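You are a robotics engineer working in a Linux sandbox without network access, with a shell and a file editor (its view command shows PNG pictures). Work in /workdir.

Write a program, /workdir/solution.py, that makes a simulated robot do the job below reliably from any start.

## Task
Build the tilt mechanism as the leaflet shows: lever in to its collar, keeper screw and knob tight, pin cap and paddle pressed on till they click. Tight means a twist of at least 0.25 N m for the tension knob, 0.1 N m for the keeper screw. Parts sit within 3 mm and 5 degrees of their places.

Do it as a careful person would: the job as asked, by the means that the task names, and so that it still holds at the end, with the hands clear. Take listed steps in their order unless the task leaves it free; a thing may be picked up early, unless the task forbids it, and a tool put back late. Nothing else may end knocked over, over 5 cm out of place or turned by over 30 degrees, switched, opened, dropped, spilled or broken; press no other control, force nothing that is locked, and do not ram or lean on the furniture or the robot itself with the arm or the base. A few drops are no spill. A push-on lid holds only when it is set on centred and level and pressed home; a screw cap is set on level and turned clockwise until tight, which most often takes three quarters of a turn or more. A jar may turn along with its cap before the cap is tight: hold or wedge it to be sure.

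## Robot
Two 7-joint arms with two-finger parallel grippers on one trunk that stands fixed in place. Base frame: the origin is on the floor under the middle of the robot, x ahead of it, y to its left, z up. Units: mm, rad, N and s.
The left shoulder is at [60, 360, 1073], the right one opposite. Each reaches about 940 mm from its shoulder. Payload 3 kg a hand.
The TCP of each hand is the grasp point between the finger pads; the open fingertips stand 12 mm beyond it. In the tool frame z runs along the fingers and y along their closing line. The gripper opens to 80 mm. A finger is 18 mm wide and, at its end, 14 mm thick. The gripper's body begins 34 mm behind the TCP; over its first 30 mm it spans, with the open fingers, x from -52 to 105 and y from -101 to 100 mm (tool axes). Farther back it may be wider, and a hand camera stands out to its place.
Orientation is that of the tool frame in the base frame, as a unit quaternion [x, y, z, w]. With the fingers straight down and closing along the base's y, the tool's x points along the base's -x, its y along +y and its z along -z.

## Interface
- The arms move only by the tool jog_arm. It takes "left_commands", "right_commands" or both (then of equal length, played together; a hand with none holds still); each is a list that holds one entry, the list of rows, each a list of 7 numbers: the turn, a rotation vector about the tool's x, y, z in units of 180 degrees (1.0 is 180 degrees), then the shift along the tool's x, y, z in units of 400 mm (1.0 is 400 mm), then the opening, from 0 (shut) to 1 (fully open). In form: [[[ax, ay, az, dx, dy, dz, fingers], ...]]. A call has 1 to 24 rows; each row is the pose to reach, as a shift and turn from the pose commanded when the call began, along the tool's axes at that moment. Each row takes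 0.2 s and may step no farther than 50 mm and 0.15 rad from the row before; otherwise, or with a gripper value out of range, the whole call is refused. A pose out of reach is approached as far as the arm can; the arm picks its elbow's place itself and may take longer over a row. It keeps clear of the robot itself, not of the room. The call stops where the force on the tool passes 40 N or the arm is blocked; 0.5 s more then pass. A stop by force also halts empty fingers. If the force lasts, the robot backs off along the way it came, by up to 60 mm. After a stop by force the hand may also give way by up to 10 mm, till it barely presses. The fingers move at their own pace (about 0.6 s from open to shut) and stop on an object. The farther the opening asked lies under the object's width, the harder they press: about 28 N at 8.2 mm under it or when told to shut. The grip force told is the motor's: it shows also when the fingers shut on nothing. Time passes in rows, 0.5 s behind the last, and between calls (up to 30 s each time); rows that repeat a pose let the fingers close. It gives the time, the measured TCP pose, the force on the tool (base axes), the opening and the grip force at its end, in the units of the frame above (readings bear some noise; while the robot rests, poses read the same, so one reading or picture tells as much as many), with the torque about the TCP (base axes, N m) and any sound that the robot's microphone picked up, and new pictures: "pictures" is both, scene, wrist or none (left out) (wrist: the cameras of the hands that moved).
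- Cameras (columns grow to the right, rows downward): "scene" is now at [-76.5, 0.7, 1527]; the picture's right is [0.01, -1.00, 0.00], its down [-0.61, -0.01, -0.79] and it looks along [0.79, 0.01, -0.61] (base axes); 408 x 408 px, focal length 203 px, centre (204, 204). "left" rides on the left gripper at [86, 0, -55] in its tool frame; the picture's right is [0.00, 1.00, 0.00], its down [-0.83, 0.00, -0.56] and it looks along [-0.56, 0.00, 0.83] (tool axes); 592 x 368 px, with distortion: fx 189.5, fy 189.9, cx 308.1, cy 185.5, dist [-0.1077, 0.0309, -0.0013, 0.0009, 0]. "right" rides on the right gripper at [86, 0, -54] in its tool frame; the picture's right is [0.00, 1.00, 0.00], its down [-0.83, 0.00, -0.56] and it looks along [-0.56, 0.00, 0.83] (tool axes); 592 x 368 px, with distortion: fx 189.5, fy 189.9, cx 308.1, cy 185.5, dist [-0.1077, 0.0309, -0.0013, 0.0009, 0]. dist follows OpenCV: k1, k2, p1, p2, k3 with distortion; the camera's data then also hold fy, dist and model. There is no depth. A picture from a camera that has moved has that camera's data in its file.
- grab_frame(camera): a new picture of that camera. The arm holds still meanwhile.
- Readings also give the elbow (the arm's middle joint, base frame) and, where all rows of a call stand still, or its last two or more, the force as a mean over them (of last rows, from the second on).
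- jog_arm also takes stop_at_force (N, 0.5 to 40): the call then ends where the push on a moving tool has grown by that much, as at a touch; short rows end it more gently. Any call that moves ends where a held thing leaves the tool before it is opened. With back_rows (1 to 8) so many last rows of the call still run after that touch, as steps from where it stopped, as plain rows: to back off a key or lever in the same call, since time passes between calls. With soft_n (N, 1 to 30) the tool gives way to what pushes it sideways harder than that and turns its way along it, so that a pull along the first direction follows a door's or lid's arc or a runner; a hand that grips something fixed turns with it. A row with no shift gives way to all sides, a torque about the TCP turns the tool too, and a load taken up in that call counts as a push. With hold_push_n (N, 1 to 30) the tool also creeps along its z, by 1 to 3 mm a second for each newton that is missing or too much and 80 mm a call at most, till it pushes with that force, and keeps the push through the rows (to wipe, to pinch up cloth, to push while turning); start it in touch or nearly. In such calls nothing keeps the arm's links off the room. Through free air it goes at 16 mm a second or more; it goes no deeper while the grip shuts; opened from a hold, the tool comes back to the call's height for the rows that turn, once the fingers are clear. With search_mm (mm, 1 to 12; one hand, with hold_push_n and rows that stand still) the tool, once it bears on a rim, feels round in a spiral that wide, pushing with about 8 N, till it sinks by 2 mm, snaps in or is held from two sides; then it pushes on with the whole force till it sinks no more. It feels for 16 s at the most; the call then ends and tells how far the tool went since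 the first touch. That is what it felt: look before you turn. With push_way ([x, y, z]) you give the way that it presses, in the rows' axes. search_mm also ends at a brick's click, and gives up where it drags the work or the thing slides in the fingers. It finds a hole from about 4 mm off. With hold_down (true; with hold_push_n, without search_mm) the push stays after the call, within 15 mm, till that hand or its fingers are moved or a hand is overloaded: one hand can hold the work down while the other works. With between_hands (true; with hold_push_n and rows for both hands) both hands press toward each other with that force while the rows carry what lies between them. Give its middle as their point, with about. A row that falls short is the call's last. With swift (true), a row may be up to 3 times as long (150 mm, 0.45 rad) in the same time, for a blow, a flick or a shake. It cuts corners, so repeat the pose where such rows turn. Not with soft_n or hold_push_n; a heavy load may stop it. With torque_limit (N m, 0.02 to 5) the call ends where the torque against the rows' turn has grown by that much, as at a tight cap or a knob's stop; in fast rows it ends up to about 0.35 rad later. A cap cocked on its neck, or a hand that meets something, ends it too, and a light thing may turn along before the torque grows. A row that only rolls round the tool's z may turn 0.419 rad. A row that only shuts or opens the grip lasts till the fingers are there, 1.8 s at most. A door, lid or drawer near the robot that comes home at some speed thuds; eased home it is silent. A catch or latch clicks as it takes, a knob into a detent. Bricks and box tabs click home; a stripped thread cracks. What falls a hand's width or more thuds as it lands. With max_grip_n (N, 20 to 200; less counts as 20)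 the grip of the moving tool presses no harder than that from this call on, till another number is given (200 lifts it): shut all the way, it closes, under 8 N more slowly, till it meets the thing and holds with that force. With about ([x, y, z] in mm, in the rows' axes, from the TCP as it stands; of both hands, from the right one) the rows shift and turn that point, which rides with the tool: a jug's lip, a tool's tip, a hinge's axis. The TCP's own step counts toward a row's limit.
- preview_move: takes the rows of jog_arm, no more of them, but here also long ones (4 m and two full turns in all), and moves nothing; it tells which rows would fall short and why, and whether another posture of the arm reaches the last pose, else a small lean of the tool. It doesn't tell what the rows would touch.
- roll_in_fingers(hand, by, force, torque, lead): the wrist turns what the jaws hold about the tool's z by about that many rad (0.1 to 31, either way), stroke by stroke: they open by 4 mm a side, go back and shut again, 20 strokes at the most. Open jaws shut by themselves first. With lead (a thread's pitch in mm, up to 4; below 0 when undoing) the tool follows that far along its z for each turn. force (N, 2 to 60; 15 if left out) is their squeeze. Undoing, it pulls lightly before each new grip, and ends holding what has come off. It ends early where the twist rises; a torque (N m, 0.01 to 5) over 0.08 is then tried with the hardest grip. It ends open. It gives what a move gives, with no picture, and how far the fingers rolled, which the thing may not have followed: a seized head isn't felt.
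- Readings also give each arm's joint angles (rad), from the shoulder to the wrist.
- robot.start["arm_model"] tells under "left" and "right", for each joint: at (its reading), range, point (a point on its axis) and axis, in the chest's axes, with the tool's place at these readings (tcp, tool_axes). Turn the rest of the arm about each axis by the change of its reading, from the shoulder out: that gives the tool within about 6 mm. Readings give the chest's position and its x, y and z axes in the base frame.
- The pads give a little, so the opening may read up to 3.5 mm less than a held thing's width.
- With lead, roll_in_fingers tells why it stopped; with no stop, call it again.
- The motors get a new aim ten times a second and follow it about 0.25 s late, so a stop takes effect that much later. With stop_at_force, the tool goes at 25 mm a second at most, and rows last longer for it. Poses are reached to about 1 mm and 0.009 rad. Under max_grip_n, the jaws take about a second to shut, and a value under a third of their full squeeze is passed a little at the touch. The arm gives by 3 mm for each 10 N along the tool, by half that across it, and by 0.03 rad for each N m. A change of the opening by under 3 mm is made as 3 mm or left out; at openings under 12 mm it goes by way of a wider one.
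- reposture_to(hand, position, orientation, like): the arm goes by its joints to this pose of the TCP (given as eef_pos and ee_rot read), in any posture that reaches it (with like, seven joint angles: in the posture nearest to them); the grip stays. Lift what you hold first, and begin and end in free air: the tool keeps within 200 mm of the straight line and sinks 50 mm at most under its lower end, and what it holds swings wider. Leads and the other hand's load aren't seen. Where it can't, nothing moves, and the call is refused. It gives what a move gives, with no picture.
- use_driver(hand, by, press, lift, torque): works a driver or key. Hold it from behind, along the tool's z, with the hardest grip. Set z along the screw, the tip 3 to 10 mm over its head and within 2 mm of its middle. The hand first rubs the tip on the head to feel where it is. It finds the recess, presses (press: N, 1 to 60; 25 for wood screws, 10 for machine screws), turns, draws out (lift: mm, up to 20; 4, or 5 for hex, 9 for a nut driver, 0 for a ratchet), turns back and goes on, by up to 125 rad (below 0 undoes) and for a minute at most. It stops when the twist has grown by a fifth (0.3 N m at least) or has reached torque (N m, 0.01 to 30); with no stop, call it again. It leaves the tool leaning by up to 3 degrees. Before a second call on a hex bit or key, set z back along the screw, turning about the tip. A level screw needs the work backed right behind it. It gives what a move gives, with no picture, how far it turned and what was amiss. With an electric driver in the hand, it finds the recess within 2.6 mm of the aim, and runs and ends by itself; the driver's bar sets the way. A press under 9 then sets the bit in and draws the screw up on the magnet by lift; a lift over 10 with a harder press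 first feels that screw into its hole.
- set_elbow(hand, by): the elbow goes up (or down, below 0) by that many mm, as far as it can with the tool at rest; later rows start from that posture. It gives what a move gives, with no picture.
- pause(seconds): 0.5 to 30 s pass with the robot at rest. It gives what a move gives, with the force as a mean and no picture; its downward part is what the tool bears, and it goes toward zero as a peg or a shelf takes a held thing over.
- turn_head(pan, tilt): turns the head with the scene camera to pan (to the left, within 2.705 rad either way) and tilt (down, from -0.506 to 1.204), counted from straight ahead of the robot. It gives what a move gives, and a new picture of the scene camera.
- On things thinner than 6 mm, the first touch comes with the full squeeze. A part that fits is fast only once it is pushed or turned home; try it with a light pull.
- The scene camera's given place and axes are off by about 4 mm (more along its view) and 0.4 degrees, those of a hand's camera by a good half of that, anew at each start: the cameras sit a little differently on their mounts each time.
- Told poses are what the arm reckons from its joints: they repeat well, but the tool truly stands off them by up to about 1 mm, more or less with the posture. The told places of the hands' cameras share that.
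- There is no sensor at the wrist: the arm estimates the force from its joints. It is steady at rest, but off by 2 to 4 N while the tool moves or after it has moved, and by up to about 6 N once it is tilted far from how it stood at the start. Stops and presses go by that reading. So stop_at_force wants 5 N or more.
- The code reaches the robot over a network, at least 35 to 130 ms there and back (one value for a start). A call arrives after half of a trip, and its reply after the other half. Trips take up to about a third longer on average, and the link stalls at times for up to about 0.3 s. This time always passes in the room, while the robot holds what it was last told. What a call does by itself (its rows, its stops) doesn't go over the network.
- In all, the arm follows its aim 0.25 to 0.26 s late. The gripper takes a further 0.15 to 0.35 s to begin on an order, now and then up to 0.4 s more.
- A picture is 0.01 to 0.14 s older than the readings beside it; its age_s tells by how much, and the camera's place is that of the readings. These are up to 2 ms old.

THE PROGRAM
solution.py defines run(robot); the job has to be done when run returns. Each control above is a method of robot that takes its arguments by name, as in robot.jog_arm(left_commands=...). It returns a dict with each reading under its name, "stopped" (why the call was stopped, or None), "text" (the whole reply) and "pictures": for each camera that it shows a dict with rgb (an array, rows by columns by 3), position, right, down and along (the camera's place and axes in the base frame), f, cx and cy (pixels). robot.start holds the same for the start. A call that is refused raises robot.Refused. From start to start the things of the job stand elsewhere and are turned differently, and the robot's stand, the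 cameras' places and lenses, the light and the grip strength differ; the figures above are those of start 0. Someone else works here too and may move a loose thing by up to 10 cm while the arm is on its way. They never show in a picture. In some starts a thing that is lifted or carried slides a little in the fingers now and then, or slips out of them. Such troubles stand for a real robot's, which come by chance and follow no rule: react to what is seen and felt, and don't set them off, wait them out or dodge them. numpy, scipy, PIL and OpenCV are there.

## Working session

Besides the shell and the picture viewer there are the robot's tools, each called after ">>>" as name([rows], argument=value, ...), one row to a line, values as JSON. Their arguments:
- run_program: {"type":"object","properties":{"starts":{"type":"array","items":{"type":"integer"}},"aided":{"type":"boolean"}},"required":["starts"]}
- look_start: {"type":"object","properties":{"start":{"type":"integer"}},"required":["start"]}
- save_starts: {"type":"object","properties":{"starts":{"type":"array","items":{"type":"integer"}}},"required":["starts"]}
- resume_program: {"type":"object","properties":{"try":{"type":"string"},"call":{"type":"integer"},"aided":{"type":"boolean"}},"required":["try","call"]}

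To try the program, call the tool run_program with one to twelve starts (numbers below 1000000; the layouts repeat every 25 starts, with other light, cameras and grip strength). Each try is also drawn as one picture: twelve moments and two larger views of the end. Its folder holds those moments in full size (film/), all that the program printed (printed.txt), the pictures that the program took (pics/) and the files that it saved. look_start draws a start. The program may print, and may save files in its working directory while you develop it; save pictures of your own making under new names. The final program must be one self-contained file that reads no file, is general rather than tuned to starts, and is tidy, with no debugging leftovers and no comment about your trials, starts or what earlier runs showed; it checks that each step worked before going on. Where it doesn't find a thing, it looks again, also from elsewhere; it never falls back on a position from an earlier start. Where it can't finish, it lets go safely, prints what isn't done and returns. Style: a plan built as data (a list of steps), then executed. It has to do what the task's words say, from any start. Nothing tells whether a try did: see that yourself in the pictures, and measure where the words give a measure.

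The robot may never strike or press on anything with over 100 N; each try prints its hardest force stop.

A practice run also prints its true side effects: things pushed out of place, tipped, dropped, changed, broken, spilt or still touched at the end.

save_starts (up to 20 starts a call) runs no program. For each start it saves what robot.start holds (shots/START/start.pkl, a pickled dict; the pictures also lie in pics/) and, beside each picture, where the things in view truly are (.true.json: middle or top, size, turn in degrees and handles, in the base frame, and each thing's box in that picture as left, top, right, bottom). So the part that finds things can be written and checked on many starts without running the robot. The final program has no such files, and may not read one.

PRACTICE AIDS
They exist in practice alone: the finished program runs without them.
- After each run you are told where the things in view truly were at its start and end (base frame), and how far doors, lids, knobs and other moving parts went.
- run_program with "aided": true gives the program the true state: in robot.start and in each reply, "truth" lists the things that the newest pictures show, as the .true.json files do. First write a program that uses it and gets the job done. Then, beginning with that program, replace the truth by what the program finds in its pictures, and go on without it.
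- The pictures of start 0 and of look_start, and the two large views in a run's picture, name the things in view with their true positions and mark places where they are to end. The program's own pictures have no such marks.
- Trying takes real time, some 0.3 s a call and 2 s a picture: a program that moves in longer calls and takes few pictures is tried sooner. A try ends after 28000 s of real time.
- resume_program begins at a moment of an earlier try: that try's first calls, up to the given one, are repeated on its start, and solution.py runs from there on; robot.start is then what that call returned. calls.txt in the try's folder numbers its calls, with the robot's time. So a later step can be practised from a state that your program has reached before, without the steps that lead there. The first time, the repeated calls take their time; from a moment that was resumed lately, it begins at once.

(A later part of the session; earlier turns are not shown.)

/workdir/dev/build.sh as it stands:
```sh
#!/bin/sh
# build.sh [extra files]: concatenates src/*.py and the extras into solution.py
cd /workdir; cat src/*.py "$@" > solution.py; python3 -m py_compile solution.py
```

```bash
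cd /workdir; ls; wc -l src/*.py; sh dev/build.sh dev/logx.py; ls tmp | head -50; ls runs | tail -20
```

```text
__pycache__
dev
pics
runs
shots
solution.py
src
start0
tmp
   244 src/a_geometry.py
   123 src/b_models.py
   151 src/b_parts.py
   184 src/c_camera.py
   228 src/c_camera2.py
   218 src/d_hand.py
   184 src/e_bench.py
   228 src/f_sight.py
   267 src/g_moves.py
   449 src/h_steps.py
  2276 total
a.png
a.py
a.txt
b.png
b.txt
counter
d1.txt
d11.txt
d2.txt
d7.txt
drv_cases.pkl
dryfail0.pkl
dryfail1.pkl
dryfail10.pkl
dryfail11.pkl
dryfail12.pkl
dryfail13.pkl
dryfail14.pkl
dryfail15.pkl
dryfail16.pkl
dryfail17.pkl
dryfail18.pkl
dryfail19.pkl
dryfail2.pkl
dryfail4.pkl
dryfail5.pkl
dryfail6.pkl
dryfail7.pkl
dryfail8.pkl
dryfail9.pkl
evplate.pkl
fix.py
k.png
leaf.npy
leaf.png
leaf2.npy
leaf2.png
m.png
mount19.pkl
o.png
o1.txt
o2.txt
plate.pkl
plate2.pkl
q.py
s6.pkl
screw_ref.pkl
src_028
src_030
src_031
038_start26
038_start27
038_start28
038_start29
038_start30
038_start31
038_start32
038_start33
038_start34
038_start35
038_start36
039_start28
040_start28
041_start28
042_start28
043_start28
044_start25
045_start25
046_start25
046_start27
```

```bash
cd /workdir; cat src/h_steps.py
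```

```text
# ---------------------------------------------------------------- the steps

KNOB_LEAD = 1.5
PRESSES = (8, 14, 20, 25, 29, 33, 36, 42, 50)
NUDGES = [np.zeros(3)] * 2 + [apply(turn(Z, degrees), (size, 0, 0)) for size, degrees in
                              ((1, 0), (1, 180), (1, 90), (1, 270), (2, 45), (2, 225), (2, 135), (2, 315), (2.5, 180), (2.5, 0))]
# The screwdriver's pose as it passes from hand to hand, and the left hand's grips from behind.
# The two hands close crosswise, so that each one's pads true up what the other's leave free.
MEETING = frame((0, 4, 3), (680, -130, 920))
FROM_BEHIND, FROM_ASIDE = grips(180, 29.2, (0,), (90, 270)), PARTS[DRIVER].grips[:2]
# Where the left hand holds against the push of the right one.
BACKINGS = {"cap": SEATS["pin"] @ shift(0, 0, 91.5), "paddle": frame(Y, (LEVER_HOLE[0], 33, 36))}


def clear_ground(bench, poses):
    """Moves aside what stands where the plate is to come."""
    for name in movable(bench):
        if min(gap(SHAPES["plate"], pose, apply(bench.pose(name), SHAPES[name].cloud)) for pose in poses) < 9:
            set_aside(bench, name)


def hold_board(bench, hand):
    """Presses the board down with the shut fingers; the push lasts till the hand is moved."""
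    spots = apply(bench.board, list(itertools.product((-150, -110, -70, -30), hand.side * np.arange(260, 440, 35), [17])))
    ways = [[shift(spot + up * Z) @ turn(Z, roll) @ DOWN for up in (0, 70)] for spot in spots for roll in (0, 45, -45, 90, -90)]
    best, _ = bench.rate(hand, ways, 0, bench.cloud(hand), tight=6)
    if best is None:
        raise Trouble("there is no room to hold the board")
    bench.travel(hand, ways[best][1], 0)
    hand.feel(shift(0, 0, -8) @ ways[best][0], step=3)
    hand.rows([hand.aim] * 6, hold_push_n=20, hold_down=True)


def draw_plate(bench):
    """Hooks the shut fingers behind the nearer cheek and draws the plate toward the robot."""
    plate = bench.poses["plate"]
    toward = -np.sign(plate[0, 1]) * plate[:3, 1]
    pull = toward * np.clip(plate[0, 3] - 790, 30, 90)
    clear_ground(bench, [shift(share * pull) @ plate for share in (0.5, 1)])
    hooks = [shift(10 * toward) @ plate @ shift(-5, 0, 52) @ turn(Z, 90 * np.sign(plate[0, 1])) @ turn(Y, pitch) @ DOWN
             for pitch in (-15, -22, -29)]
    rated = [(*bench.rate(hand, [[hook, shift(0, 0, 40) @ hook] for hook in hooks], 0, bench.points()), hand) for hand in bench.hands]
    best, _, hand = min(rated, key=lambda r: r[1])
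    if best is None:
        raise Trouble("the plate is out of reach")
    bench.park(hand)
    hold_board(bench, hand.other)
    bench.travel(hand, shift(0, 0, 40) @ hooks[best], 0)
    if not hand.feel(hooks[best], step=4):
        hand.feel(shift(pull + 10 * toward + 14 * Z) @ hooks[best], force=36, step=5)
    hand.feel(shift(-6 * toward) @ hand.aim, shift(0, 0, 40) @ hand.aim, force=15, step=5)
    hand.other.line(shift(0, 0, 30) @ hand.other.aim, step=6)


def bring_plate(bench):
    work = bench.board @ WORK
    clear_ground(bench, [work])
    if "plate" not in bench.poses:
        locate(bench, "plate")
    if apart(bench.poses["plate"], work) > 6:
        if not direct_move(bench, "plate", on_floor(work), bench.hands, movable(bench)):
            draw_plate(bench)
            withdraw(bench)
            survey(bench)  # the board may have slid along
        hand = fetch(bench, "plate", on_floor(work)).hand
        set_down(bench, hand, on_floor(work))
    sight_plate(bench, bench.left)
    if apart(bench.poses["plate"], work) > 10:
        raise Trouble("the plate is not at the place for the work")


def bring(bench, name):
    """Fetches a part and holds it before its seat; returns the turn that it has there."""
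    hand = bench.hand_for(name)
    if bench.watcher is not hand:
        sight_plate(bench, hand)
    fetch(bench, name, in_seat(bench, name))
    return approach(bench, hand, in_seat(bench, name))


def take_aim(bench, hand):
    """Measures the load and, where enough of it shows, the plate in one picture."""
    shot = hand.look()
    shot.blockers.append((hand.other.shape(), hand.other.pose))
    if hand.held != DRIVER:
        check_load(bench, hand, shot)
    found = fit_plate(bench, bench.poses["plate"], [shot], 1.5, (4, 3, 2, 1.5))
    if found.support > 0.3 and found.count > 100:
        bench.poses["plate"] = found.pose


def insert(bench, hand, spin):
    """Slides the load into its seat by feel; where it bears on something, tries a little to the sides."""
    name, part = hand.held, PARTS[hand.held]
    take_aim(bench, hand)
    seat, way = bench.seat(name), np.array(part.way, float)
    at = lambda point: seat @ shift(point) @ spin @ hand.grip.pose
    hand.feel(at(way[0]))
    depth = way[0, 2]
    for count, nudge in enumerate(NUDGES):
        ahead = [(*way[np.abs(way[:, 2] - depth).argmin(), :2], depth), *way[way[:, 2] < depth], way[-1] - 3 * Z]
        hand.feel(*(at(point + nudge * part.stray) for point in ahead), force=part.push if count else 6, step=part.pace)
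        if not hand.bears(hand.grip):
            raise Trouble(f"the {name} has left the fingers")
        depth = (inv(seat) @ bench.pose(name))[2, 3]
        if depth - way[-1, 2] <= part.home:
            bench.mounted[name] = inv(bench.poses["plate"]) @ seat @ shift(way[-1])
            return
        hand.line(shift(4 * seat[:3, 2]) @ hand.aim, step=4)
        depth += 4
    hand.feel(shift((way[0, 2] - depth) * seat[:3, 2]) @ hand.aim, force=20, step=4)
    raise Trouble(f"the {name} does not go in")


def mount(bench, name):
    hand = bench.hand_for(name)
    if name not in bench.mounted:
        insert(bench, hand, bring(bench, name))
        let_go(hand)
    check_seat(bench, hand, name)


def set_screw(bench, name):
    mount(bench, name)
    check_seat(bench, bench.right, "keeper")


def touch(bench, hand, spot):
    """Sets the shut fingertips against a spot whose z points out of it; returns the force read before the touch."""
    pitches = [(pitch, spin) for pitch in (-28, -40, -55, 40, 55) for spin in range(0, 360, 15)]
    tips = [turn(Z, spin) @ turn(Y, pitch) @ DOWN @ shift(9.2 * np.sign(pitch), 0, -12.4) for pitch, spin in pitches]
    ways = [[spot @ shift(0, 0, out) @ tip for out in (4, 10, 20)] for tip in tips]
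    best, _ = bench.rate(hand, ways, 0, bench.cloud(hand), [abs(pitch) / 15 for pitch, _ in pitches], 0)
    if best is None:
        raise Trouble(f"the {hand.name} hand has no room to press")
    bench.travel(hand, ways[best][-1], 0)
    hand.feel(ways[best][0], step=4)
    idle = hand.force
    if not hand.feel(spot @ shift(0, 0, -8) @ tips[best], force=5, step=1):
        raise Trouble(f"the {hand.name} hand felt nothing to press on")
    return idle


def clicked(bench):
    return any("snap" in sound or "click" in sound for hand in bench.hands for sound in hand.sounds)


def squeeze(bench, idles):
    """Presses with both hands across the plate, equally hard and harder step by step, till it clicks; then eases off."""
    left, right = bench.hands
    ways = [-hand.side * bench.poses["plate"][:3, 1] for hand in bench.hands]
    forces, out = (PRESSES[:5], 0) if right.held else (PRESSES, 12)
    for force in forces:
        goals = [shift(way * np.clip((force + (hand.force - idle) @ way) / 2.4, 0, 6)) @ hand.aim
                 for hand, way, idle in zip(bench.hands, ways, idles)]
        reply = left.rows([blend(left.aim, goals[0], 0.5), goals[0]], partner=[blend(right.aim, goals[1], 0.5), goals[1]])
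        if clicked(bench) or reply["stopped"]:
            break
    eased = [[shift(share * ((hand.pose - hand.aim)[:3, 3] - out * way)) @ hand.aim for share in np.linspace(0, 1, 9)[1:]]
             for hand, way in zip(bench.hands, ways)]
    left.rows(eased[0], partner=eased[1])


def press_on(bench, name):
    """The right hand pushes a part on till it clicks, while the left one holds against it."""
    left, right = bench.hands
    if name == "paddle" and name not in bench.mounted:
        bench.mounted["lever"] = check_seat(bench, right, "lever")
    spin = None if name in bench.mounted else bring(bench, name)
    if spin is not None:
        left.sounds, right.sounds = [], []
    if not clicked(bench):
        idle = touch(bench, left, bench.poses["plate"] @ BACKINGS[name])
        if spin is not None:
            own = right.force
            insert(bench, right, spin)
            if name == "cap" and not clicked(bench):  # let go too early, it may spring off
                squeeze(bench, (idle, own))
            let_go(right)
            if not clicked(bench) and seated(bench, name, [right.look()]) is None:
                left.feel(shift(15 * bench.poses["plate"][:3, 1]) @ left.aim, force=15, step=5)
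                check_seat(bench, right, name)
                idle = touch(bench, left, bench.poses["plate"] @ BACKINGS[name])
        if not clicked(bench):
            squeeze(bench, (idle, touch(bench, right, bench.pose(name) @ shift(0, 0, SHAPES[name].size[2] + 2))))
        left.feel(shift(15 * bench.poses["plate"][:3, 1]) @ left.aim, force=15, step=5)
    check_seat(bench, right, name)
    if not clicked(bench):
        raise Trouble(f"the {name} has not clicked")


def screw_on_knob(bench):
    """Sets the knob on the stud and turns it till it is down and tight."""
    hand = bench.left
    if "knob" in bench.mounted:
        grip, place = PARTS["knob"].grips[0], on_floor(bench.pose("knob"))
        cost, pose = access(bench, hand, "knob", grip, place, bench.cloud(hand, "knob"))
        if cost == np.inf:
            raise Trouble("there is no room to turn the knob")
        bench.travel(hand, shift(0, 0, 50) @ pose @ grip.pose, grip.width + 12)
        hand.feel(pose @ grip.pose, step=4)
    else:
        insert(bench, hand, bring(bench, "knob"))
        grip, hand.held, hand.grip = hand.grip, None, None
    to_go, tight = (bench.mounted["knob"] - SEATS["knob"])[2, 3], False
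    for _ in range(8):
        reply = hand.work("roll_in_fingers", by=20, force=30, torque=0.4, lead=KNOB_LEAD)
        to_go, tight = to_go - reply["fingers rolled"] * KNOB_LEAD / (2 * np.pi), "twist" in (reply["stopped"] or "")
        if reply["stopped"] or to_go < -5:
            break
    if tight and to_go > 3.5:  # it has jammed on the way down
        hand.work("roll_in_fingers", by=-3, force=30, torque=1, lead=-KNOB_LEAD)
    bench.mounted["knob"] = SEATS["knob"] @ shift(0, 0, 0 if tight and to_go < 3.5 else np.clip(to_go, 5, 10))
    hand.asked = 0
    hand.fingers(grip.width + 10)
    hand.feel(shift(0, 0, 45) @ hand.aim, force=12, step=5)
    if not (tight and to_go < 3.5):
        raise Trouble("the knob is not down and tight")
    check_seat(bench, hand, "knob")


def hand_over(bench, giver, choices):
    """Passes the screwdriver to the other hand, which takes it in one of the given grips."""
    taker = giver.other
    bench.park(taker)
    bench.travel(giver, MEETING @ giver.grip.pose)
    shots = [giver.look()]
    check_load(bench, giver, shots[0])
    ways = [[bench.pose(DRIVER) @ grip.pose @ shift(0, 0, -out) for out in (0, 25, 55)] for grip in choices]
    best, _ = bench.rate(taker, ways, 46, bench.cloud(taker), [grip.cost for grip in choices])
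    if best is None:
        raise Trouble("there is no room to pass the screwdriver")
    bench.travel(taker, ways[best][-1], 46)
    shots.append(taker.look())
    shots[1].blockers.append((giver.shape(), giver.pose))
    pose = fit(SHAPES[DRIVER], bench.pose(DRIVER), shots, (1.5, 1.5, 1.5, 1, 1, 1)).pose
    for roll in (0, 7.5, -7.5, 15, -15, 0):  # the opening tells when the pads lie on the flats of the handle
        grip = replace(choices[best], pose=turn(Z, roll) @ choices[best].pose)
        taker.fingers(46)
        if not taker.feel(pose @ grip.pose, force=8, step=5):
            taker.fingers(0)
        if not grip.width + 0.6 < taker.opening < 38:
            break
    if not taker.bears(grip):
        taker.fingers(46)
        taker.feel(ways[best][-1], force=15, step=5)
        raise Trouble(f"the {taker.name} hand did not get hold of the screwdriver")
    taker.held, taker.move, taker.grip = DRIVER, replace(giver.move, grip=grip), grip
    giver.grip = replace(giver.grip, width=38)
    let_go(giver)
    giver.line(giver.aim @ shift(0, 0, -50), step=15)
    bench.park(giver)


def sight_tip(hand):
    """Measures where the screwdriver's tip is: how far out by a touch on the board below, and how far aside by sight."""
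    touched, length = hand.feel(shift(0, 0, -70) @ hand.aim, force=5), hand.pose[2, 3] - BOARD
    hand.line(shift(0, 0, 45) @ hand.aim, step=10)
    tip = find_tip(hand.look(), length) if touched and hand.bears(hand.grip) else None
    if tip is not None:
        hand.grip = replace(hand.grip, pose=shift(-hand.move.grip.pose[:3, 3]) @ hand.move.grip.pose @ swing(tip, Z) @ shift(-tip))
    return tip


def true_up(bench, hand):
    """Finds the screwdriver's tip; if it points far aside, stands it on the board and brings the hand over it."""
    spots = apply(bench.board, list(itertools.product(range(-70, 1, 10), range(100, 390, 10), [0])))
    spot = spots[cKDTree(bench.points(DRIVER)[:, :2]).query(spots[:, :2])[0].argmax()]
    bench.park(hand.other)
    approach(bench, hand, Place(shift(spot), np.outer((20, 25), Z), 0))
    tip = sight_tip(hand)
    for _ in range(2):
        if tip is not None and norm(tip[:2] / (7, 4)) > 1:
            hand.line(shift(0, 0, -35) @ hand.aim, step=10)
            hand.feel(shift(0, 0, -25) @ hand.aim, force=5)
            hand.line(hand.aim @ shift(tip[0], tip[1], 2), step=1.5)
            hand.line(shift(0, 0, 12) @ hand.aim, step=4)
            tip = sight_tip(hand)
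    return tip is not None and norm(tip[:2]) < 12


def lay_driver(bench, hand):
    """For a screwdriver that has slid down in the left hand: stands its tip on the board, leans it over and lets go."""
    spot = apply(bench.board, (-65, 220, 0))
    hand.grip = replace(hand.grip, pose=shift(0, 0, 216 - hand.grip.pose[2, 3]) @ hand.grip.pose, width=45)
    bench.park(hand.other)
    bench.travel(hand, shift(spot + 245 * Z) @ turn(Z, 90) @ DOWN)
    hand.feel(shift(0, 0, -90) @ hand.aim, force=5, step=3)
    hand.feel(*(about(shift(0, 0, 2) @ hand.aim, spot, turn(X, -degrees)) for degrees in range(5, 71, 5)), force=12, step=5)
    bench.poses[DRIVER] = shift(spot + 102 * Y) @ turn(Z, 90) @ resting(DRIVER, *PARTS[DRIVER].rests[0])
    let_go(hand)


def pick_driver(bench):
    """Ends with the screwdriver in the right hand; where that cannot get at it, the left one passes it over."""
    if fetch(bench, DRIVER, on_floor(MEETING)).hand is bench.left:
        hand_over(bench, bench.left, FROM_ASIDE)


def take_driver(bench):
    """Ends with the screwdriver held from behind by the left hand."""
    if bench.left.held != DRIVER:
        pick_driver(bench)
        lay = bench.right.move.source
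        flats = inv(lay) @ frame(lay[:3, 2], lay[:3, 3])
        hand_over(bench, bench.right, [replace(grip, pose=flats @ grip.pose) for grip in FROM_BEHIND])
    if not true_up(bench, bench.left):
        if bench.left.bears(bench.left.grip):
            return_driver(bench)
        raise Trouble("the screwdriver does not sit straight in the left hand")


def drive_screw(bench):
    """Turns the keeper screw in till it is down and tight."""
    take_driver(bench)
    hand, length = bench.left, SHAPES["screw"].size[2]
    head = lambda: bench.seat("screw") @ shift(0, 0, PARTS["screw"].way[-1][2] + length)
    approach(bench, hand, Place(head(), np.outer((6, 25), Z), 0))
    hand.line(about(hand.aim, bench.pose(DRIVER)[:3, 3], swing(hand.aim[:3, 2], -Z)))
    for height in (10, 4):
        take_aim(bench, hand)
        if hand.feel(shift((head() - bench.pose(DRIVER))[:3, 3] + height * Z) @ hand.aim, step=3):
            hand.line(shift(0, 0, 5) @ hand.aim, step=3)
    stopped = None if hand.bears(hand.grip) else "the screwdriver has slid in the fingers"
    for _ in range(7):
        stopped = stopped or hand.work("use_driver", by=60, press=10, lift=4, torque=0.3)["stopped"]
    hand.feel(shift(0, 0, -10) @ hand.aim, force=5, step=1)
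    proud = (inv(bench.seat("screw")) @ bench.pose(DRIVER))[2, 3] - length + 1
    hand.line(shift(0, 0, 30) @ hand.aim, step=3)
    if "twist" not in (stopped or "") or abs(proud) > 3:
        raise Trouble(f"the keeper screw is not down and tight ({stopped})")
    bench.mounted["screw"], bench.screw_tight = SEATS["screw"], True


def return_driver(bench):
    home = bench.homes.get(DRIVER)
    if home is None:
        return
    if bench.left.held == DRIVER:
        hand_over(bench, bench.left, FROM_ASIDE)
    else:
        pick_driver(bench)
    set_down(bench, bench.right, on_floor(home))
    locate(bench, DRIVER)
    if apart(bench.poses[DRIVER] @ turn(Z, -heading(inv(home) @ bench.poses[DRIVER])), home) > 20:
        raise Trouble("the screwdriver is not back in its place")
    del bench.homes[DRIVER]


def withdraw(bench):
    for hand in bench.hands:
        bench.park(hand)


# ---------------------------------------------------------------- the plan

PLAN = [
    ("find the parts", survey),
    ("bring the plate within reach of both hands", bring_plate),
    ("calibrate the hand cameras on the plate", calibrate_cameras),
    ("set the rubber stop on its peg", mount, "stop"),
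    ("lower the housing between the cheeks", mount, "housing"),
    ("push the pivot pin through", mount, "pin"),
    ("press the pin cap on", press_on, "cap"),
    ("set the spring over the stud", mount, "spring"),
    ("set the sleeve over the spring", mount, "sleeve"),
    ("lay the washer on the spring", mount, "washer"),
    ("screw the tension knob on tight", screw_on_knob),
    ("push the lever in to its collar", mount, "lever"),
    ("set the keeper over the lever", mount, "keeper"),
    ("set the keeper screw in its hole", set_screw, "screw"),
    ("tighten the keeper screw", drive_screw),
    ("put the screwdriver back", return_driver),
    ("press the paddle on", press_on, "paddle"),
    ("stand the gas lift in the socket", mount, "gas lift"),
    ("take the hands away", withdraw),
]
TRIES = 5


def put_down(bench, hand):
    """Sets the load down where it came from, or else on a free spot."""
    name, cloud = hand.held, bench.cloud(hand)
    known = {"plate": [bench.board @ WORK], DRIVER: [bench.homes.get(DRIVER)]}.get(name, []) + [hand.move.source]
    free = (pose for spot in free_spots(bench, name) for pose in free_poses(bench, name, spot, PARTS[name].rests))
    for place in map(on_floor, itertools.chain(known, free)):
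        if access(bench, hand, name, hand.move.grip, place, cloud)[0] < np.inf:
            return set_down(bench, hand, place)
    raise Trouble(f"there is no place to set the {name} down")


def recover(bench):
    """After a trouble: notes what the hands have lost and sets down what they hold, except a screwdriver ready for use."""
    bench.watcher = None
    for hand in bench.hands:
        name = hand.held
        ready = name == DRIVER and hand.move.grip.pose[2, 2] < -0.99
        if hand.drift > 1.7 and name != "plate":
            bench.unwind(hand)
        if name and not hand.pinches():
            toppled = shift(bench.middle(name)) @ resting(name, *LYING)
            bench.poses[name] = grounded(name, toppled if ready else bench.pose(name), BOARD)
            hand.held = hand.grip = None
        elif name and not ready:
            put_down(bench, hand)
        elif name and not hand.bears(hand.grip):
            lay_driver(bench, hand)


def resume(bench, action):
    """Gets ready to try a step again; the keeper and its screw may have been upset as long as they are loose."""
    recover(bench)
    if action not in (drive_screw, return_driver) and bench.left.held:
        return_driver(bench)
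    for name in ("keeper", "screw"):
        if name in bench.mounted and not bench.screw_tight:
            check_seat(bench, bench.right, name)


def attempt(bench, action, *arguments):
    try:
        action(bench, *arguments)
        return True
    except Trouble as trouble:
        print(f"  trouble: {trouble}")
        return False


def give_up(bench, steps):
    for action in (recover, return_driver, withdraw):
        if "board" in bench.poses:
            any(attempt(bench, action) for _ in range(2))
    print("Not done: " + "; ".join(title for title, *_ in steps))


def run(robot):
    bench, index, failures, went_well = Bench(robot), 0, [0] * len(PLAN), True
    while index < len(PLAN):
        title, action, *part = PLAN[index]
        print(title)
        went_well = (went_well or attempt(bench, resume, action)) and attempt(bench, action, *part)
        failures[index] += not went_well
        if failures[index] == TRIES:
            return give_up(bench, PLAN[index:])
        undone = [i for i, (_, _, *part) in enumerate(PLAN[:index]) if part and part[0] not in bench.mounted]
        index = min(undone + [index + went_well])
    print("The tilt mechanism is built.")
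```

```bash
cd /workdir; cat src/d_hand.py src/e_bench.py
```

```text
# ---------------------------------------------------------------- arms

class Arm:
    """The kinematics of one arm, for many postures at once."""

    def __init__(self, model, chest):
        self.at, self.limits = np.array(model["at"]), np.array(model["range"])
        self.limits[3, 0] = max(self.limits[3, 0], 0.5)
        self.axes, self.points = unit(model["axis"]) @ chest[:3, :3].T, apply(chest, model["point"])
        self.tool = chest @ rigid(np.transpose(model["tool_axes"]), model["tcp"])
        self.cross = np.array([np.cross(np.eye(3), axis) for axis in self.axes])

    def forward(self, joints):
        """The tool's poses, and the joints' axes and points."""
        n = len(joints)
        rotation, origin = np.tile(np.eye(3), (n, 1, 1)), np.zeros((n, 3))
        axes, points = np.zeros((n, 7, 3)), np.zeros((n, 7, 3))
        for j, k in enumerate(self.cross):
            t = (joints[:, j] - self.at[j])[:, None, None]
            axes[:, j], points[:, j] = rotation @ self.axes[j], rotation @ self.points[j] + origin
            rotation = rotation @ (np.eye(3) + np.sin(t) * k + (1 - np.cos(t)) * (k @ k))
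            origin = points[:, j] - rotation @ self.points[j]
        poses = np.tile(np.eye(4), (n, 1, 1))
        poses[:, :3, :3], poses[:, :3, 3] = rotation, origin
        return poses @ self.tool, axes, points

    def solve(self, goals, seeds, rounds=30):
        """Joint angles for the goals, found from the seeds, and whether each goal is reached."""
        joints = np.array(np.broadcast_to(seeds, (len(goals), 7)), float)
        low, high = self.limits[:, 0] + 0.04, self.limits[:, 1] - 0.04
        for _ in range(rounds):
            poses, axes, points = self.forward(joints)
            error = np.c_[(goals[:, :3, 3] - poses[:, :3, 3]) / 300,
                          np.radians(rotvec(goals[:, :3, :3] @ poses[:, :3, :3].transpose(0, 2, 1)))]
            if norm(error).max() < 1e-3:
                break
            jacobian = np.concatenate([np.cross(axes, poses[:, None, :3, 3] - points) / 300, axes], 2).transpose(0, 2, 1)
            ease = np.tile([1, 1, 0.35, 1, 1, 1, 1], (len(goals), 1))
            for _ in range(2):
                eased = (jacobian * ease[:, None]).transpose(0, 2, 1)
                step = (eased @ np.linalg.solve(jacobian @ eased + 1e-3 * np.eye(6), error[..., None]))[..., 0]
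                ease = ease * ~(((joints <= low) & (step < 0)) | ((joints >= high) & (step > 0)))
            step *= np.minimum(1, 0.4 / np.maximum(np.abs(step).max(1), 1e-9))[:, None]
            joints = np.clip(joints + step, low, high)
        return joints, norm(error) < 4e-3

    def links(self, joints):
        """Points along the forearm and the wrist of each posture; the arm is about 60 mm thick around them."""
        points = self.forward(joints)[2]
        return np.stack([points[:, 3] + share * (points[:, 4] - points[:, 3]) for share in np.linspace(0.2, 1, 7)], 1)

    def awkward(self, joints):
        room = np.minimum(joints - self.limits[:, 0], self.limits[:, 1] - joints)
        cost = (np.maximum(1 - room / 0.45, 0) ** 2).sum(1) * 4 + np.maximum(np.abs(joints[:, 2]) - 0.3, 0) * 2
        return cost + 0.1 * np.abs(joints[:, 6]) + 0.2 * np.abs(joints[:, 4]) + 0.4 * np.maximum(1.4 - joints[:, 3], 0)

    def strain(self, goals):
        """For each goal how awkward its easiest posture is (infinite if there is none), and that posture."""
        goals = np.array(goals)
        seeds = [(0.2, 0.4, 0.1, 1.6, 0, 1.1, roll) for roll in (0.4, -2.2)]
        joints, reached = self.solve(np.concatenate([goals] * len(seeds)), np.repeat(seeds, len(goals), 0))
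        cost = np.where(reached, self.awkward(joints), np.inf).reshape(len(seeds), -1)
        return cost.min(0), joints.reshape(len(seeds), -1, 7)[cost.argmin(0), np.arange(len(goals))]


class Hand:
    """One arm's gripper and camera, and the plain motions."""

    shapes = {}

    def __init__(self, robot, name):
        self.robot, self.name, self.side = robot, name, 1 if name == "left" else -1
        chest = rigid(np.transpose(robot.start["chest axes"]), robot.start["chest position"])
        self.arm = Arm(robot.start["arm_model"][name], chest)
        self.mount, self.wood = np.zeros(6), np.array([185.0, 157, 117])
        self.other = None
        self.held = self.move = self.grip = None  # the part in the fingers, the move planned for it, and the grip as measured
        self.lost = False  # whether the robot has told of a loss since the fingers last moved
        self.sounds, self.barred = [], []  # barred: poses that the hand failed to get to
        self.read(robot.start)
        self.aim, self.asked = self.pose, min(self.opening, 80)  # what the robot was last told
        self.doubt = np.zeros(2)  # the variance of the aim's place and turn, in units of that of one reading
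        self.lens = inv(self.pose) @ camera_pose(robot.start["pictures"][name])

    def read(self, reply):
        self.pose = rigid(Rotation.from_quat(reply[self.name + "_ee_rot"]).as_matrix(), reply[self.name + "_eef_pos"])
        self.opening, self.joints = reply[self.name + "_opening"], np.array(reply[self.name + "_joint angles"])
        self.force, self.moment = np.array(reply[self.name + "_force"]), np.array(reply[self.name + "_moment"])

    def call(self, control, **arguments):
        try:
            reply = getattr(self.robot, control)(**arguments)
        except self.robot.Refused as refusal:
            raise Trouble(f"the robot refused a call: {refusal}") from refusal
        self.read(reply)
        self.other.read(reply)
        self.lost |= "left the tool" in (reply["stopped"] or "")
        self.sounds += [line for line in reply["text"].splitlines() if line.startswith("heard")]
        return reply

    def work(self, control, **arguments):
        """Calls one of the controls that move the hand by themselves."""
        reply = self.call(control, hand=self.name, **arguments)
        self.aim, self.doubt = self.pose, np.ones(2)
        return reply

    @property
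    def drift(self):
        """How far the upper arm has wandered round its own axis."""
        return abs(self.joints[2])

    def reposture(self, goal):
        self.work("reposture_to", position=goal[:3, 3].tolist(), like=self.arm.strain([goal])[1][0].tolist(),
                  orientation=Rotation.from_matrix(goal[:3, :3]).as_quat().tolist())

    def shape(self, opening=None):
        key = int(round(self.opening if opening is None else opening))
        if key not in self.shapes:
            self.shapes[key] = gripper_shape(key)
            self.shapes[key].front = copy.copy(self.shapes[key])
            self.shapes[key].front.solids = self.shapes[key].solids[:5]
        return self.shapes[key]

    def look(self):
        picture = self.robot.grab_frame(camera=self.name)["pictures"][self.name]
        self.pose = camera_pose(picture) @ inv(self.lens)
        return Shot(picture, self)

    def rows(self, poses, openings=None, partner=None, **options):
        """Runs through the poses, one a row, till they are done or a call is stopped. partner: the other hand's."""
        jobs = [(self, poses, openings or [self.asked] * len(poses))]
        jobs += [(self.other, partner, [self.other.asked] * len(poses))] if partner else []
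        for first in range(0, len(poses), 24):
            commands, last = {}, min(first + 24, len(poses)) - 1
            for hand, goals, widths in jobs:
                steps = [inv(hand.aim) @ goal for goal in goals[first:last + 1]]
                rows = [[*(rotvec(step) / 180), *(step[:3, 3] / 400), np.clip(width / 80, 0, 1)]
                        for step, width in zip(steps, widths[first:])]
                commands[hand.name + "_commands"] = [np.array(rows).tolist()]
            reply = self.call("jog_arm", **commands, **options)
            row = re.search(r"row (\d+)", reply["stopped"] or "")
            for hand, goals, widths in jobs:
                hand.asked = widths[last]
                hand.track([hand.aim, *goals[first:last + 1]][:int(row[1]) + 1 if row else None], reply["stopped"])
            if reply["stopped"] or self.short_of(poses[last]):
                break
        return reply

    def track(self, poses, stopped):
        """Rows count from the commanded pose, which is not told: reckons it from the rows run and the readings."""
        a, b = poses[-2:]
        way, moved = b[:3, 3] - a[:3, 3], apart(poses[0], b)
        self.aim = blend(a, b, np.clip((self.pose - a)[:3, 3] @ way / (way @ way + 0.01), -3, 1)) if stopped else b
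        self.doubt += (bool(stopped) + self.doubt[1] * (moved / 100) ** 2 + 0.02, 0.002)
        if self.short_of(self.aim) or norm(rotvec(inv(self.aim) @ self.pose)) > 1.5 + 3 * norm(self.moment):
            self.aim, self.doubt = self.pose, np.ones(2)
        elif moved > 2 and norm(self.force) < 4.5:
            gain = self.doubt / (self.doubt + 1)
            place = blend(self.aim, self.pose, gain[0])[:3, 3]
            self.aim, self.doubt = blend(self.aim, self.pose, gain[1]), self.doubt * (1 - gain)
            self.aim[:3, 3] = place

    def route(self, goals, step=40, degrees=7.5, start=None):
        """Rows along straight lines through the goals."""
        poses, last = [], self.aim if start is None else start
        for goal in goals:
            n = max(norm(goal[:3, 3] - last[:3, 3]) / step, norm(rotvec(inv(last) @ goal)) / degrees) - 1e-6
            poses += [blend(last, goal, share) for share in np.linspace(0, 1, int(np.ceil(n)) + 1)[1:]]
            last = goal
        return poses

    def sweep(self, start, goal, joints):
        """Rows along a straight line, the wrist rolling the way that its joints allow; the last joints, or None."""
        leaning = swing(start[:3, 2], goal[:3, 2])
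        lean, roll = rotvec(leaning), heading(inv(leaning @ start) @ goal)
        rolls = np.array([roll, roll - 360 * np.sign(roll)])

        def between(roll, share):
            pose = turn(lean, norm(lean) * share) @ start @ turn(Z, roll * share)
            pose[:3, 3] = start[:3, 3] + share * (goal[:3, 3] - start[:3, 3])
            return pose

        cost, misses = np.abs(rolls) / 360, np.zeros(2)
        for share in np.linspace(0, 1, 9):
            joints, reached = self.arm.solve(np.array([between(r, share) for r in rolls]), joints, 14)
            cost, misses = cost + self.arm.awkward(joints) * (1 if share == 1 else 0.3), misses + ~reached
        best = (cost + 20 * misses).argmin()
        n = int(max(norm(goal[:3, 3] - start[:3, 3]) / 30, (norm(lean) + abs(rolls[best])) / 8)) + 1
        return [between(rolls[best], share) for share in np.linspace(0, 1, n + 1)[1:]], None if misses[best] else joints[best]

    def line(self, *goals, step=40, rest=0, **options):
        return self.rows(self.route(goals, step) + [goals[-1]] * rest or [goals[-1]], **options)

    def miss(self, goal):
        return apart(self.pose, goal)

    def short_of(self, goal):
        """Whether the tool is farther from the goal than the arm's give explains."""
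        return self.miss(goal) > 5 + 0.5 * norm(self.force)

    def feel(self, *goals, force=6, step=2):
        """Goes slowly through the goals; tells whether a touch or a loss stopped it."""
        return bool(self.line(*goals, step=step, stop_at_force=force)["stopped"])

    def fingers(self, opening):
        if abs(min(opening, 80) - self.asked) > 0.5:
            self.rows([self.aim] * 3, [min(opening, 80)] * 3)
            self.lost = False

    def bears(self, grip):
        """Whether the load is still there, with the opening that the grip should have."""
        return not self.lost and max(grip.width - grip.doubt - 4.5, 0.8) < self.opening < grip.width + 3

    def pinches(self):
        """Whether anything at all is left between the fingers."""
        return self.bears(self.grip) or self.opening > self.grip.squeeze + 2.5


# ---------------------------------------------------------------- the bench: where things are, and the ways between them

class Bench:
    """What is known of the table, and motions that keep clear of it."""

    def __init__(self, robot):
        self.hands = self.left, self.right = Hand(robot, "left"), Hand(robot, "right")
        self.left.other, self.right.other = self.right, self.left
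        self.poses = {}  # the board and the loose things
        self.mounted = {}  # the parts on the plate, in its frame
        self.missing = {}  # where parts that are being looked for were last; the hands still keep clear of there
        self.rivals = {}  # other places at which the survey saw something like a part
        self.watcher = None  # the hand that last measured the plate
        self.homes = {}  # where things lay before they were first taken
        self.screw_tight = False

    @property
    def board(self):
        return self.poses["board"]

    def hand_for(self, name):
        if name == DRIVER and name in self.poses and self.middle(name)[1] > self.board[1, 3] + 60:
            return self.left
        return getattr(self, PARTS[name].hand)

    def pose(self, name):
        for hand in self.hands:
            if hand.held == name:
                return hand.pose @ inv(hand.grip.pose)
        return self.poses["plate"] @ self.mounted[name] if name in self.mounted else self.poses[name]

    def middle(self, name):
        return apply(self.pose(name), SHAPES[name].middle)

    def seat(self, name):
        if name == "paddle":
            return self.pose("lever") @ inv(SEATS["lever"]) @ SEATS[name]
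        return self.poses["plate"] @ SEATS[name]

    def things(self, *but):
        names = [*self.poses, *self.mounted, *(hand.held for hand in self.hands if hand.held)]
        return [(SHAPES[name], self.pose(name)) for name in names if name not in but]

    def points(self, *but):
        ghosts = [(SHAPES[name], pose) for name, pose in self.missing.items()]
        return np.vstack([apply(pose, shape.cloud) for shape, pose in self.things(*but) + ghosts])

    def cloud(self, hand, *but):
        """Points on everything that the hand must not meet."""
        other = hand.other
        arm = other.arm.links(other.joints[None])[0][:, None] + 75 * unit(np.indices((3, 3, 3)).reshape(3, -1).T - 1)
        return np.vstack([self.points(hand.held, *but), apply(other.pose, other.shape().cloud), arm.reshape(-1, 3)])

    def headroom(self, shape, pose):
        corners = apply(pose, shape.corners)
        return (corners[:, 2] - floor(self.board, corners, 1.5)).min()

    def room(self, hand, tool, cloud):
        """The room around a hand and its load."""
        bodies = [(hand.shape(), tool)] + ([(SHAPES[hand.held], tool @ inv(hand.grip.pose))] if hand.held else [])
        return min(min(gap(*body, cloud), self.headroom(*body)) for body in bodies)

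    def rate(self, hand, ways, opening, cloud, costs=0, tight=1.0):
        """The index and the cost of the best of several ways, each a list of poses of the tool."""
        shape, best, least = hand.shape(min(opening, 80)), None, np.inf
        costs = np.zeros(len(ways)) + costs
        open_ways = [i for i, way in enumerate(ways) if all(self.headroom(shape, tool) > 0.3 for tool in way)]
        if not open_ways:
            return best, least
        strain, joints = hand.arm.strain([ways[i][end] for end in (0, -1) for i in open_ways])
        costs = costs[open_ways] + strain.reshape(2, -1).max(0)
        costs += [3 * sum(apart(tool, pose) < 10 for pose in hand.barred for tool in ways[i]) for i in open_ways]
        links = hand.arm.links(joints[:len(open_ways)])
        for k in np.argsort(costs):
            if costs[k] - 0.3 >= least:
                break
            over = links[k][links[k][:, 0] > 460]
            if (over[:, 2] < BOARD + 75).any() or norm(cloud[::3, None] - links[k][-3:]).min() < 75:
                continue
            gaps = []
            for tool in ways[open_ways[k]]:
                gaps.append(gap(shape, tool, cloud))
                if gaps[-1] < tight:
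                    break
            cost = costs[k] + 4 / (min(gaps) + 1) - 0.01 * np.mean(gaps) if min(gaps) >= tight else np.inf
            if cost < least:
                best, least = open_ways[k], cost
        return best, least

    def path(self, hand, start, goal, joints, cloud):
        """Rows that rise as far as is needed to pass over things, and the last joints; None if there is no way."""
        ends = [(pose[:3, 3], self.room(hand, pose, cloud) - 1.5) for pose in (start, goal)]
        wanted = lambda pose: min(20, *(room + 0.1 * norm(pose[:3, 3] - end) for end, room in ends))
        needed = lambda pose: min(6, *(room + 0.03 * norm(pose[:3, 3] - end) - 1 for end, room in ends))
        raised = lambda pose, z: shift(0, 0, max(z - pose[2, 3], 0)) @ pose
        least = min(start[2, 3], goal[2, 3])
        if not hand.held and norm(goal[:2, 3] - start[:2, 3]) > 60:
            least = max(least, OVERHEAD + 15)
        best, most = None, -np.inf
        for back, z in itertools.product((0, 60), least + np.arange(0, 330, 22)):
            away, near = start @ shift(0, 0, -back), goal @ shift(0, 0, -back)
            across, last = hand.sweep(raised(away, z), raised(near, z), joints)
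            if last is None:
                continue
            poses = hand.route([away, raised(away, z)], 20, start=start) + across + hand.route([near, goal], 20, start=across[-1])
            spare = np.inf
            for pose in poses:
                room = self.room(hand, pose, cloud)
                spare = min(spare, room - wanted(pose)) if room >= needed(pose) else -np.inf
                if spare <= most + 1:
                    break
            else:
                best, most = (poses, last), spare
            if most >= -1:
                break
        return best

    def follow(self, hand, poses, cloud):
        """Runs through rows: quickly in the open, and slowly and by feel where they near something."""
        low = lambda pose: apply(pose, hand.shape().corners)[:, 2].min() < OVERHEAD
        rooms = [self.room(hand, pose, cloud) for pose in [hand.aim, *poses]]
        close = [min(before, after) < 18 or (low(b) and b[2, 3] < a[2, 3] - 1)
                 for before, after, a, b in zip(rooms, rooms[1:], [hand.aim, *poses], poses)]
        for careful, run in itertools.groupby(zip(close, poses), key=lambda pair: pair[0]):
            rows = [pose for _, pose in run]
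            reply = hand.rows(rows, **({"stop_at_force": min(11 + 0.7 * norm(hand.force), 26)} if careful else {}))
            if reply["stopped"] or hand.short_of(rows[-1]):
                hand.barred.append(poses[-1])
                raise Trouble(f"the {hand.name} hand did not get through: {reply['stopped'] or 'out of reach'}")

    def journey(self, hand, goal, cloud):
        """The rows to the goal, if need be by way of a step aside or of an easy posture."""
        direct = self.path(hand, hand.aim, goal, hand.joints, cloud)
        if direct:
            return direct[0]
        easy = [shift(620, self.board[1, 3] + 260 * hand.side, 1000) @ turn(Z, roll) @ DOWN for roll in (0, 90, -90)]
        for via in [shift(step) @ hand.aim for step in (-100 * X, 100 * Z)] + easy:
            first = self.path(hand, hand.aim, via, hand.joints, cloud)
            second = first and self.path(hand, via, goal, first[1], cloud)
            if second:
                return first[0] + second[0]
        hand.barred.append(goal)
        raise Trouble(f"the {hand.name} hand has no free way")

    def travel(self, hand, goal, opening=None):
        """Goes to the goal and ends there with the given opening."""
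        if hand.drift > 1.3 and not hand.held:
            self.park(hand)
        opening, cloud = hand.asked if opening is None else opening, self.cloud(hand)
        hand.fingers(min(hand.asked, opening))
        self.follow(hand, self.journey(hand, goal, cloud), cloud)
        hand.fingers(opening)

    def park(self, hand):
        """Takes a hand out of the way; one that holds the screwdriver stays over the table."""
        goal = shift(720, self.board[1, 3] + 400 * hand.side, 1030) @ DOWN if hand.held else parked(hand)
        if hand.held in (None, DRIVER) and hand.miss(goal) > 20:
            cloud = self.cloud(hand)
            self.follow(hand, self.journey(hand, goal, cloud), cloud)
        if hand.drift > 0.45 and not hand.held:
            hand.reposture(goal)

    def unwind(self, hand):
        """Gets an arm out of a posture from which it finds no way: straight up, then by its joints to where it parks."""
        height = self.points(hand.held, "surroundings")[:, 2].max() + 170
        hand.feel(shift(0, 0, max(height - hand.aim[2, 3], 0)) @ hand.aim, force=12, step=5)
        if hand.pose[2, 3] > height - 30:
            hand.reposture(shift(250 * bool(hand.held), 0, max(height - parked(hand)[2, 3], 0)) @ parked(hand))


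OVERHEAD = BOARD + 86  # no loose thing reaches above this


def parked(hand):
    return shift(470, 420 * hand.side, 1040) @ DOWN


def gap(shape, pose, cloud):
    """The room between a shape and the cloud, up to 40 mm."""
    near = apply(inv(pose), cloud)
    near = near[((near > shape.corners.min(0) - 40) & (near < shape.corners.max(0) + 40)).all(1)]
    return min(shape.distance(near).min(), 40) if len(near) else 40
```

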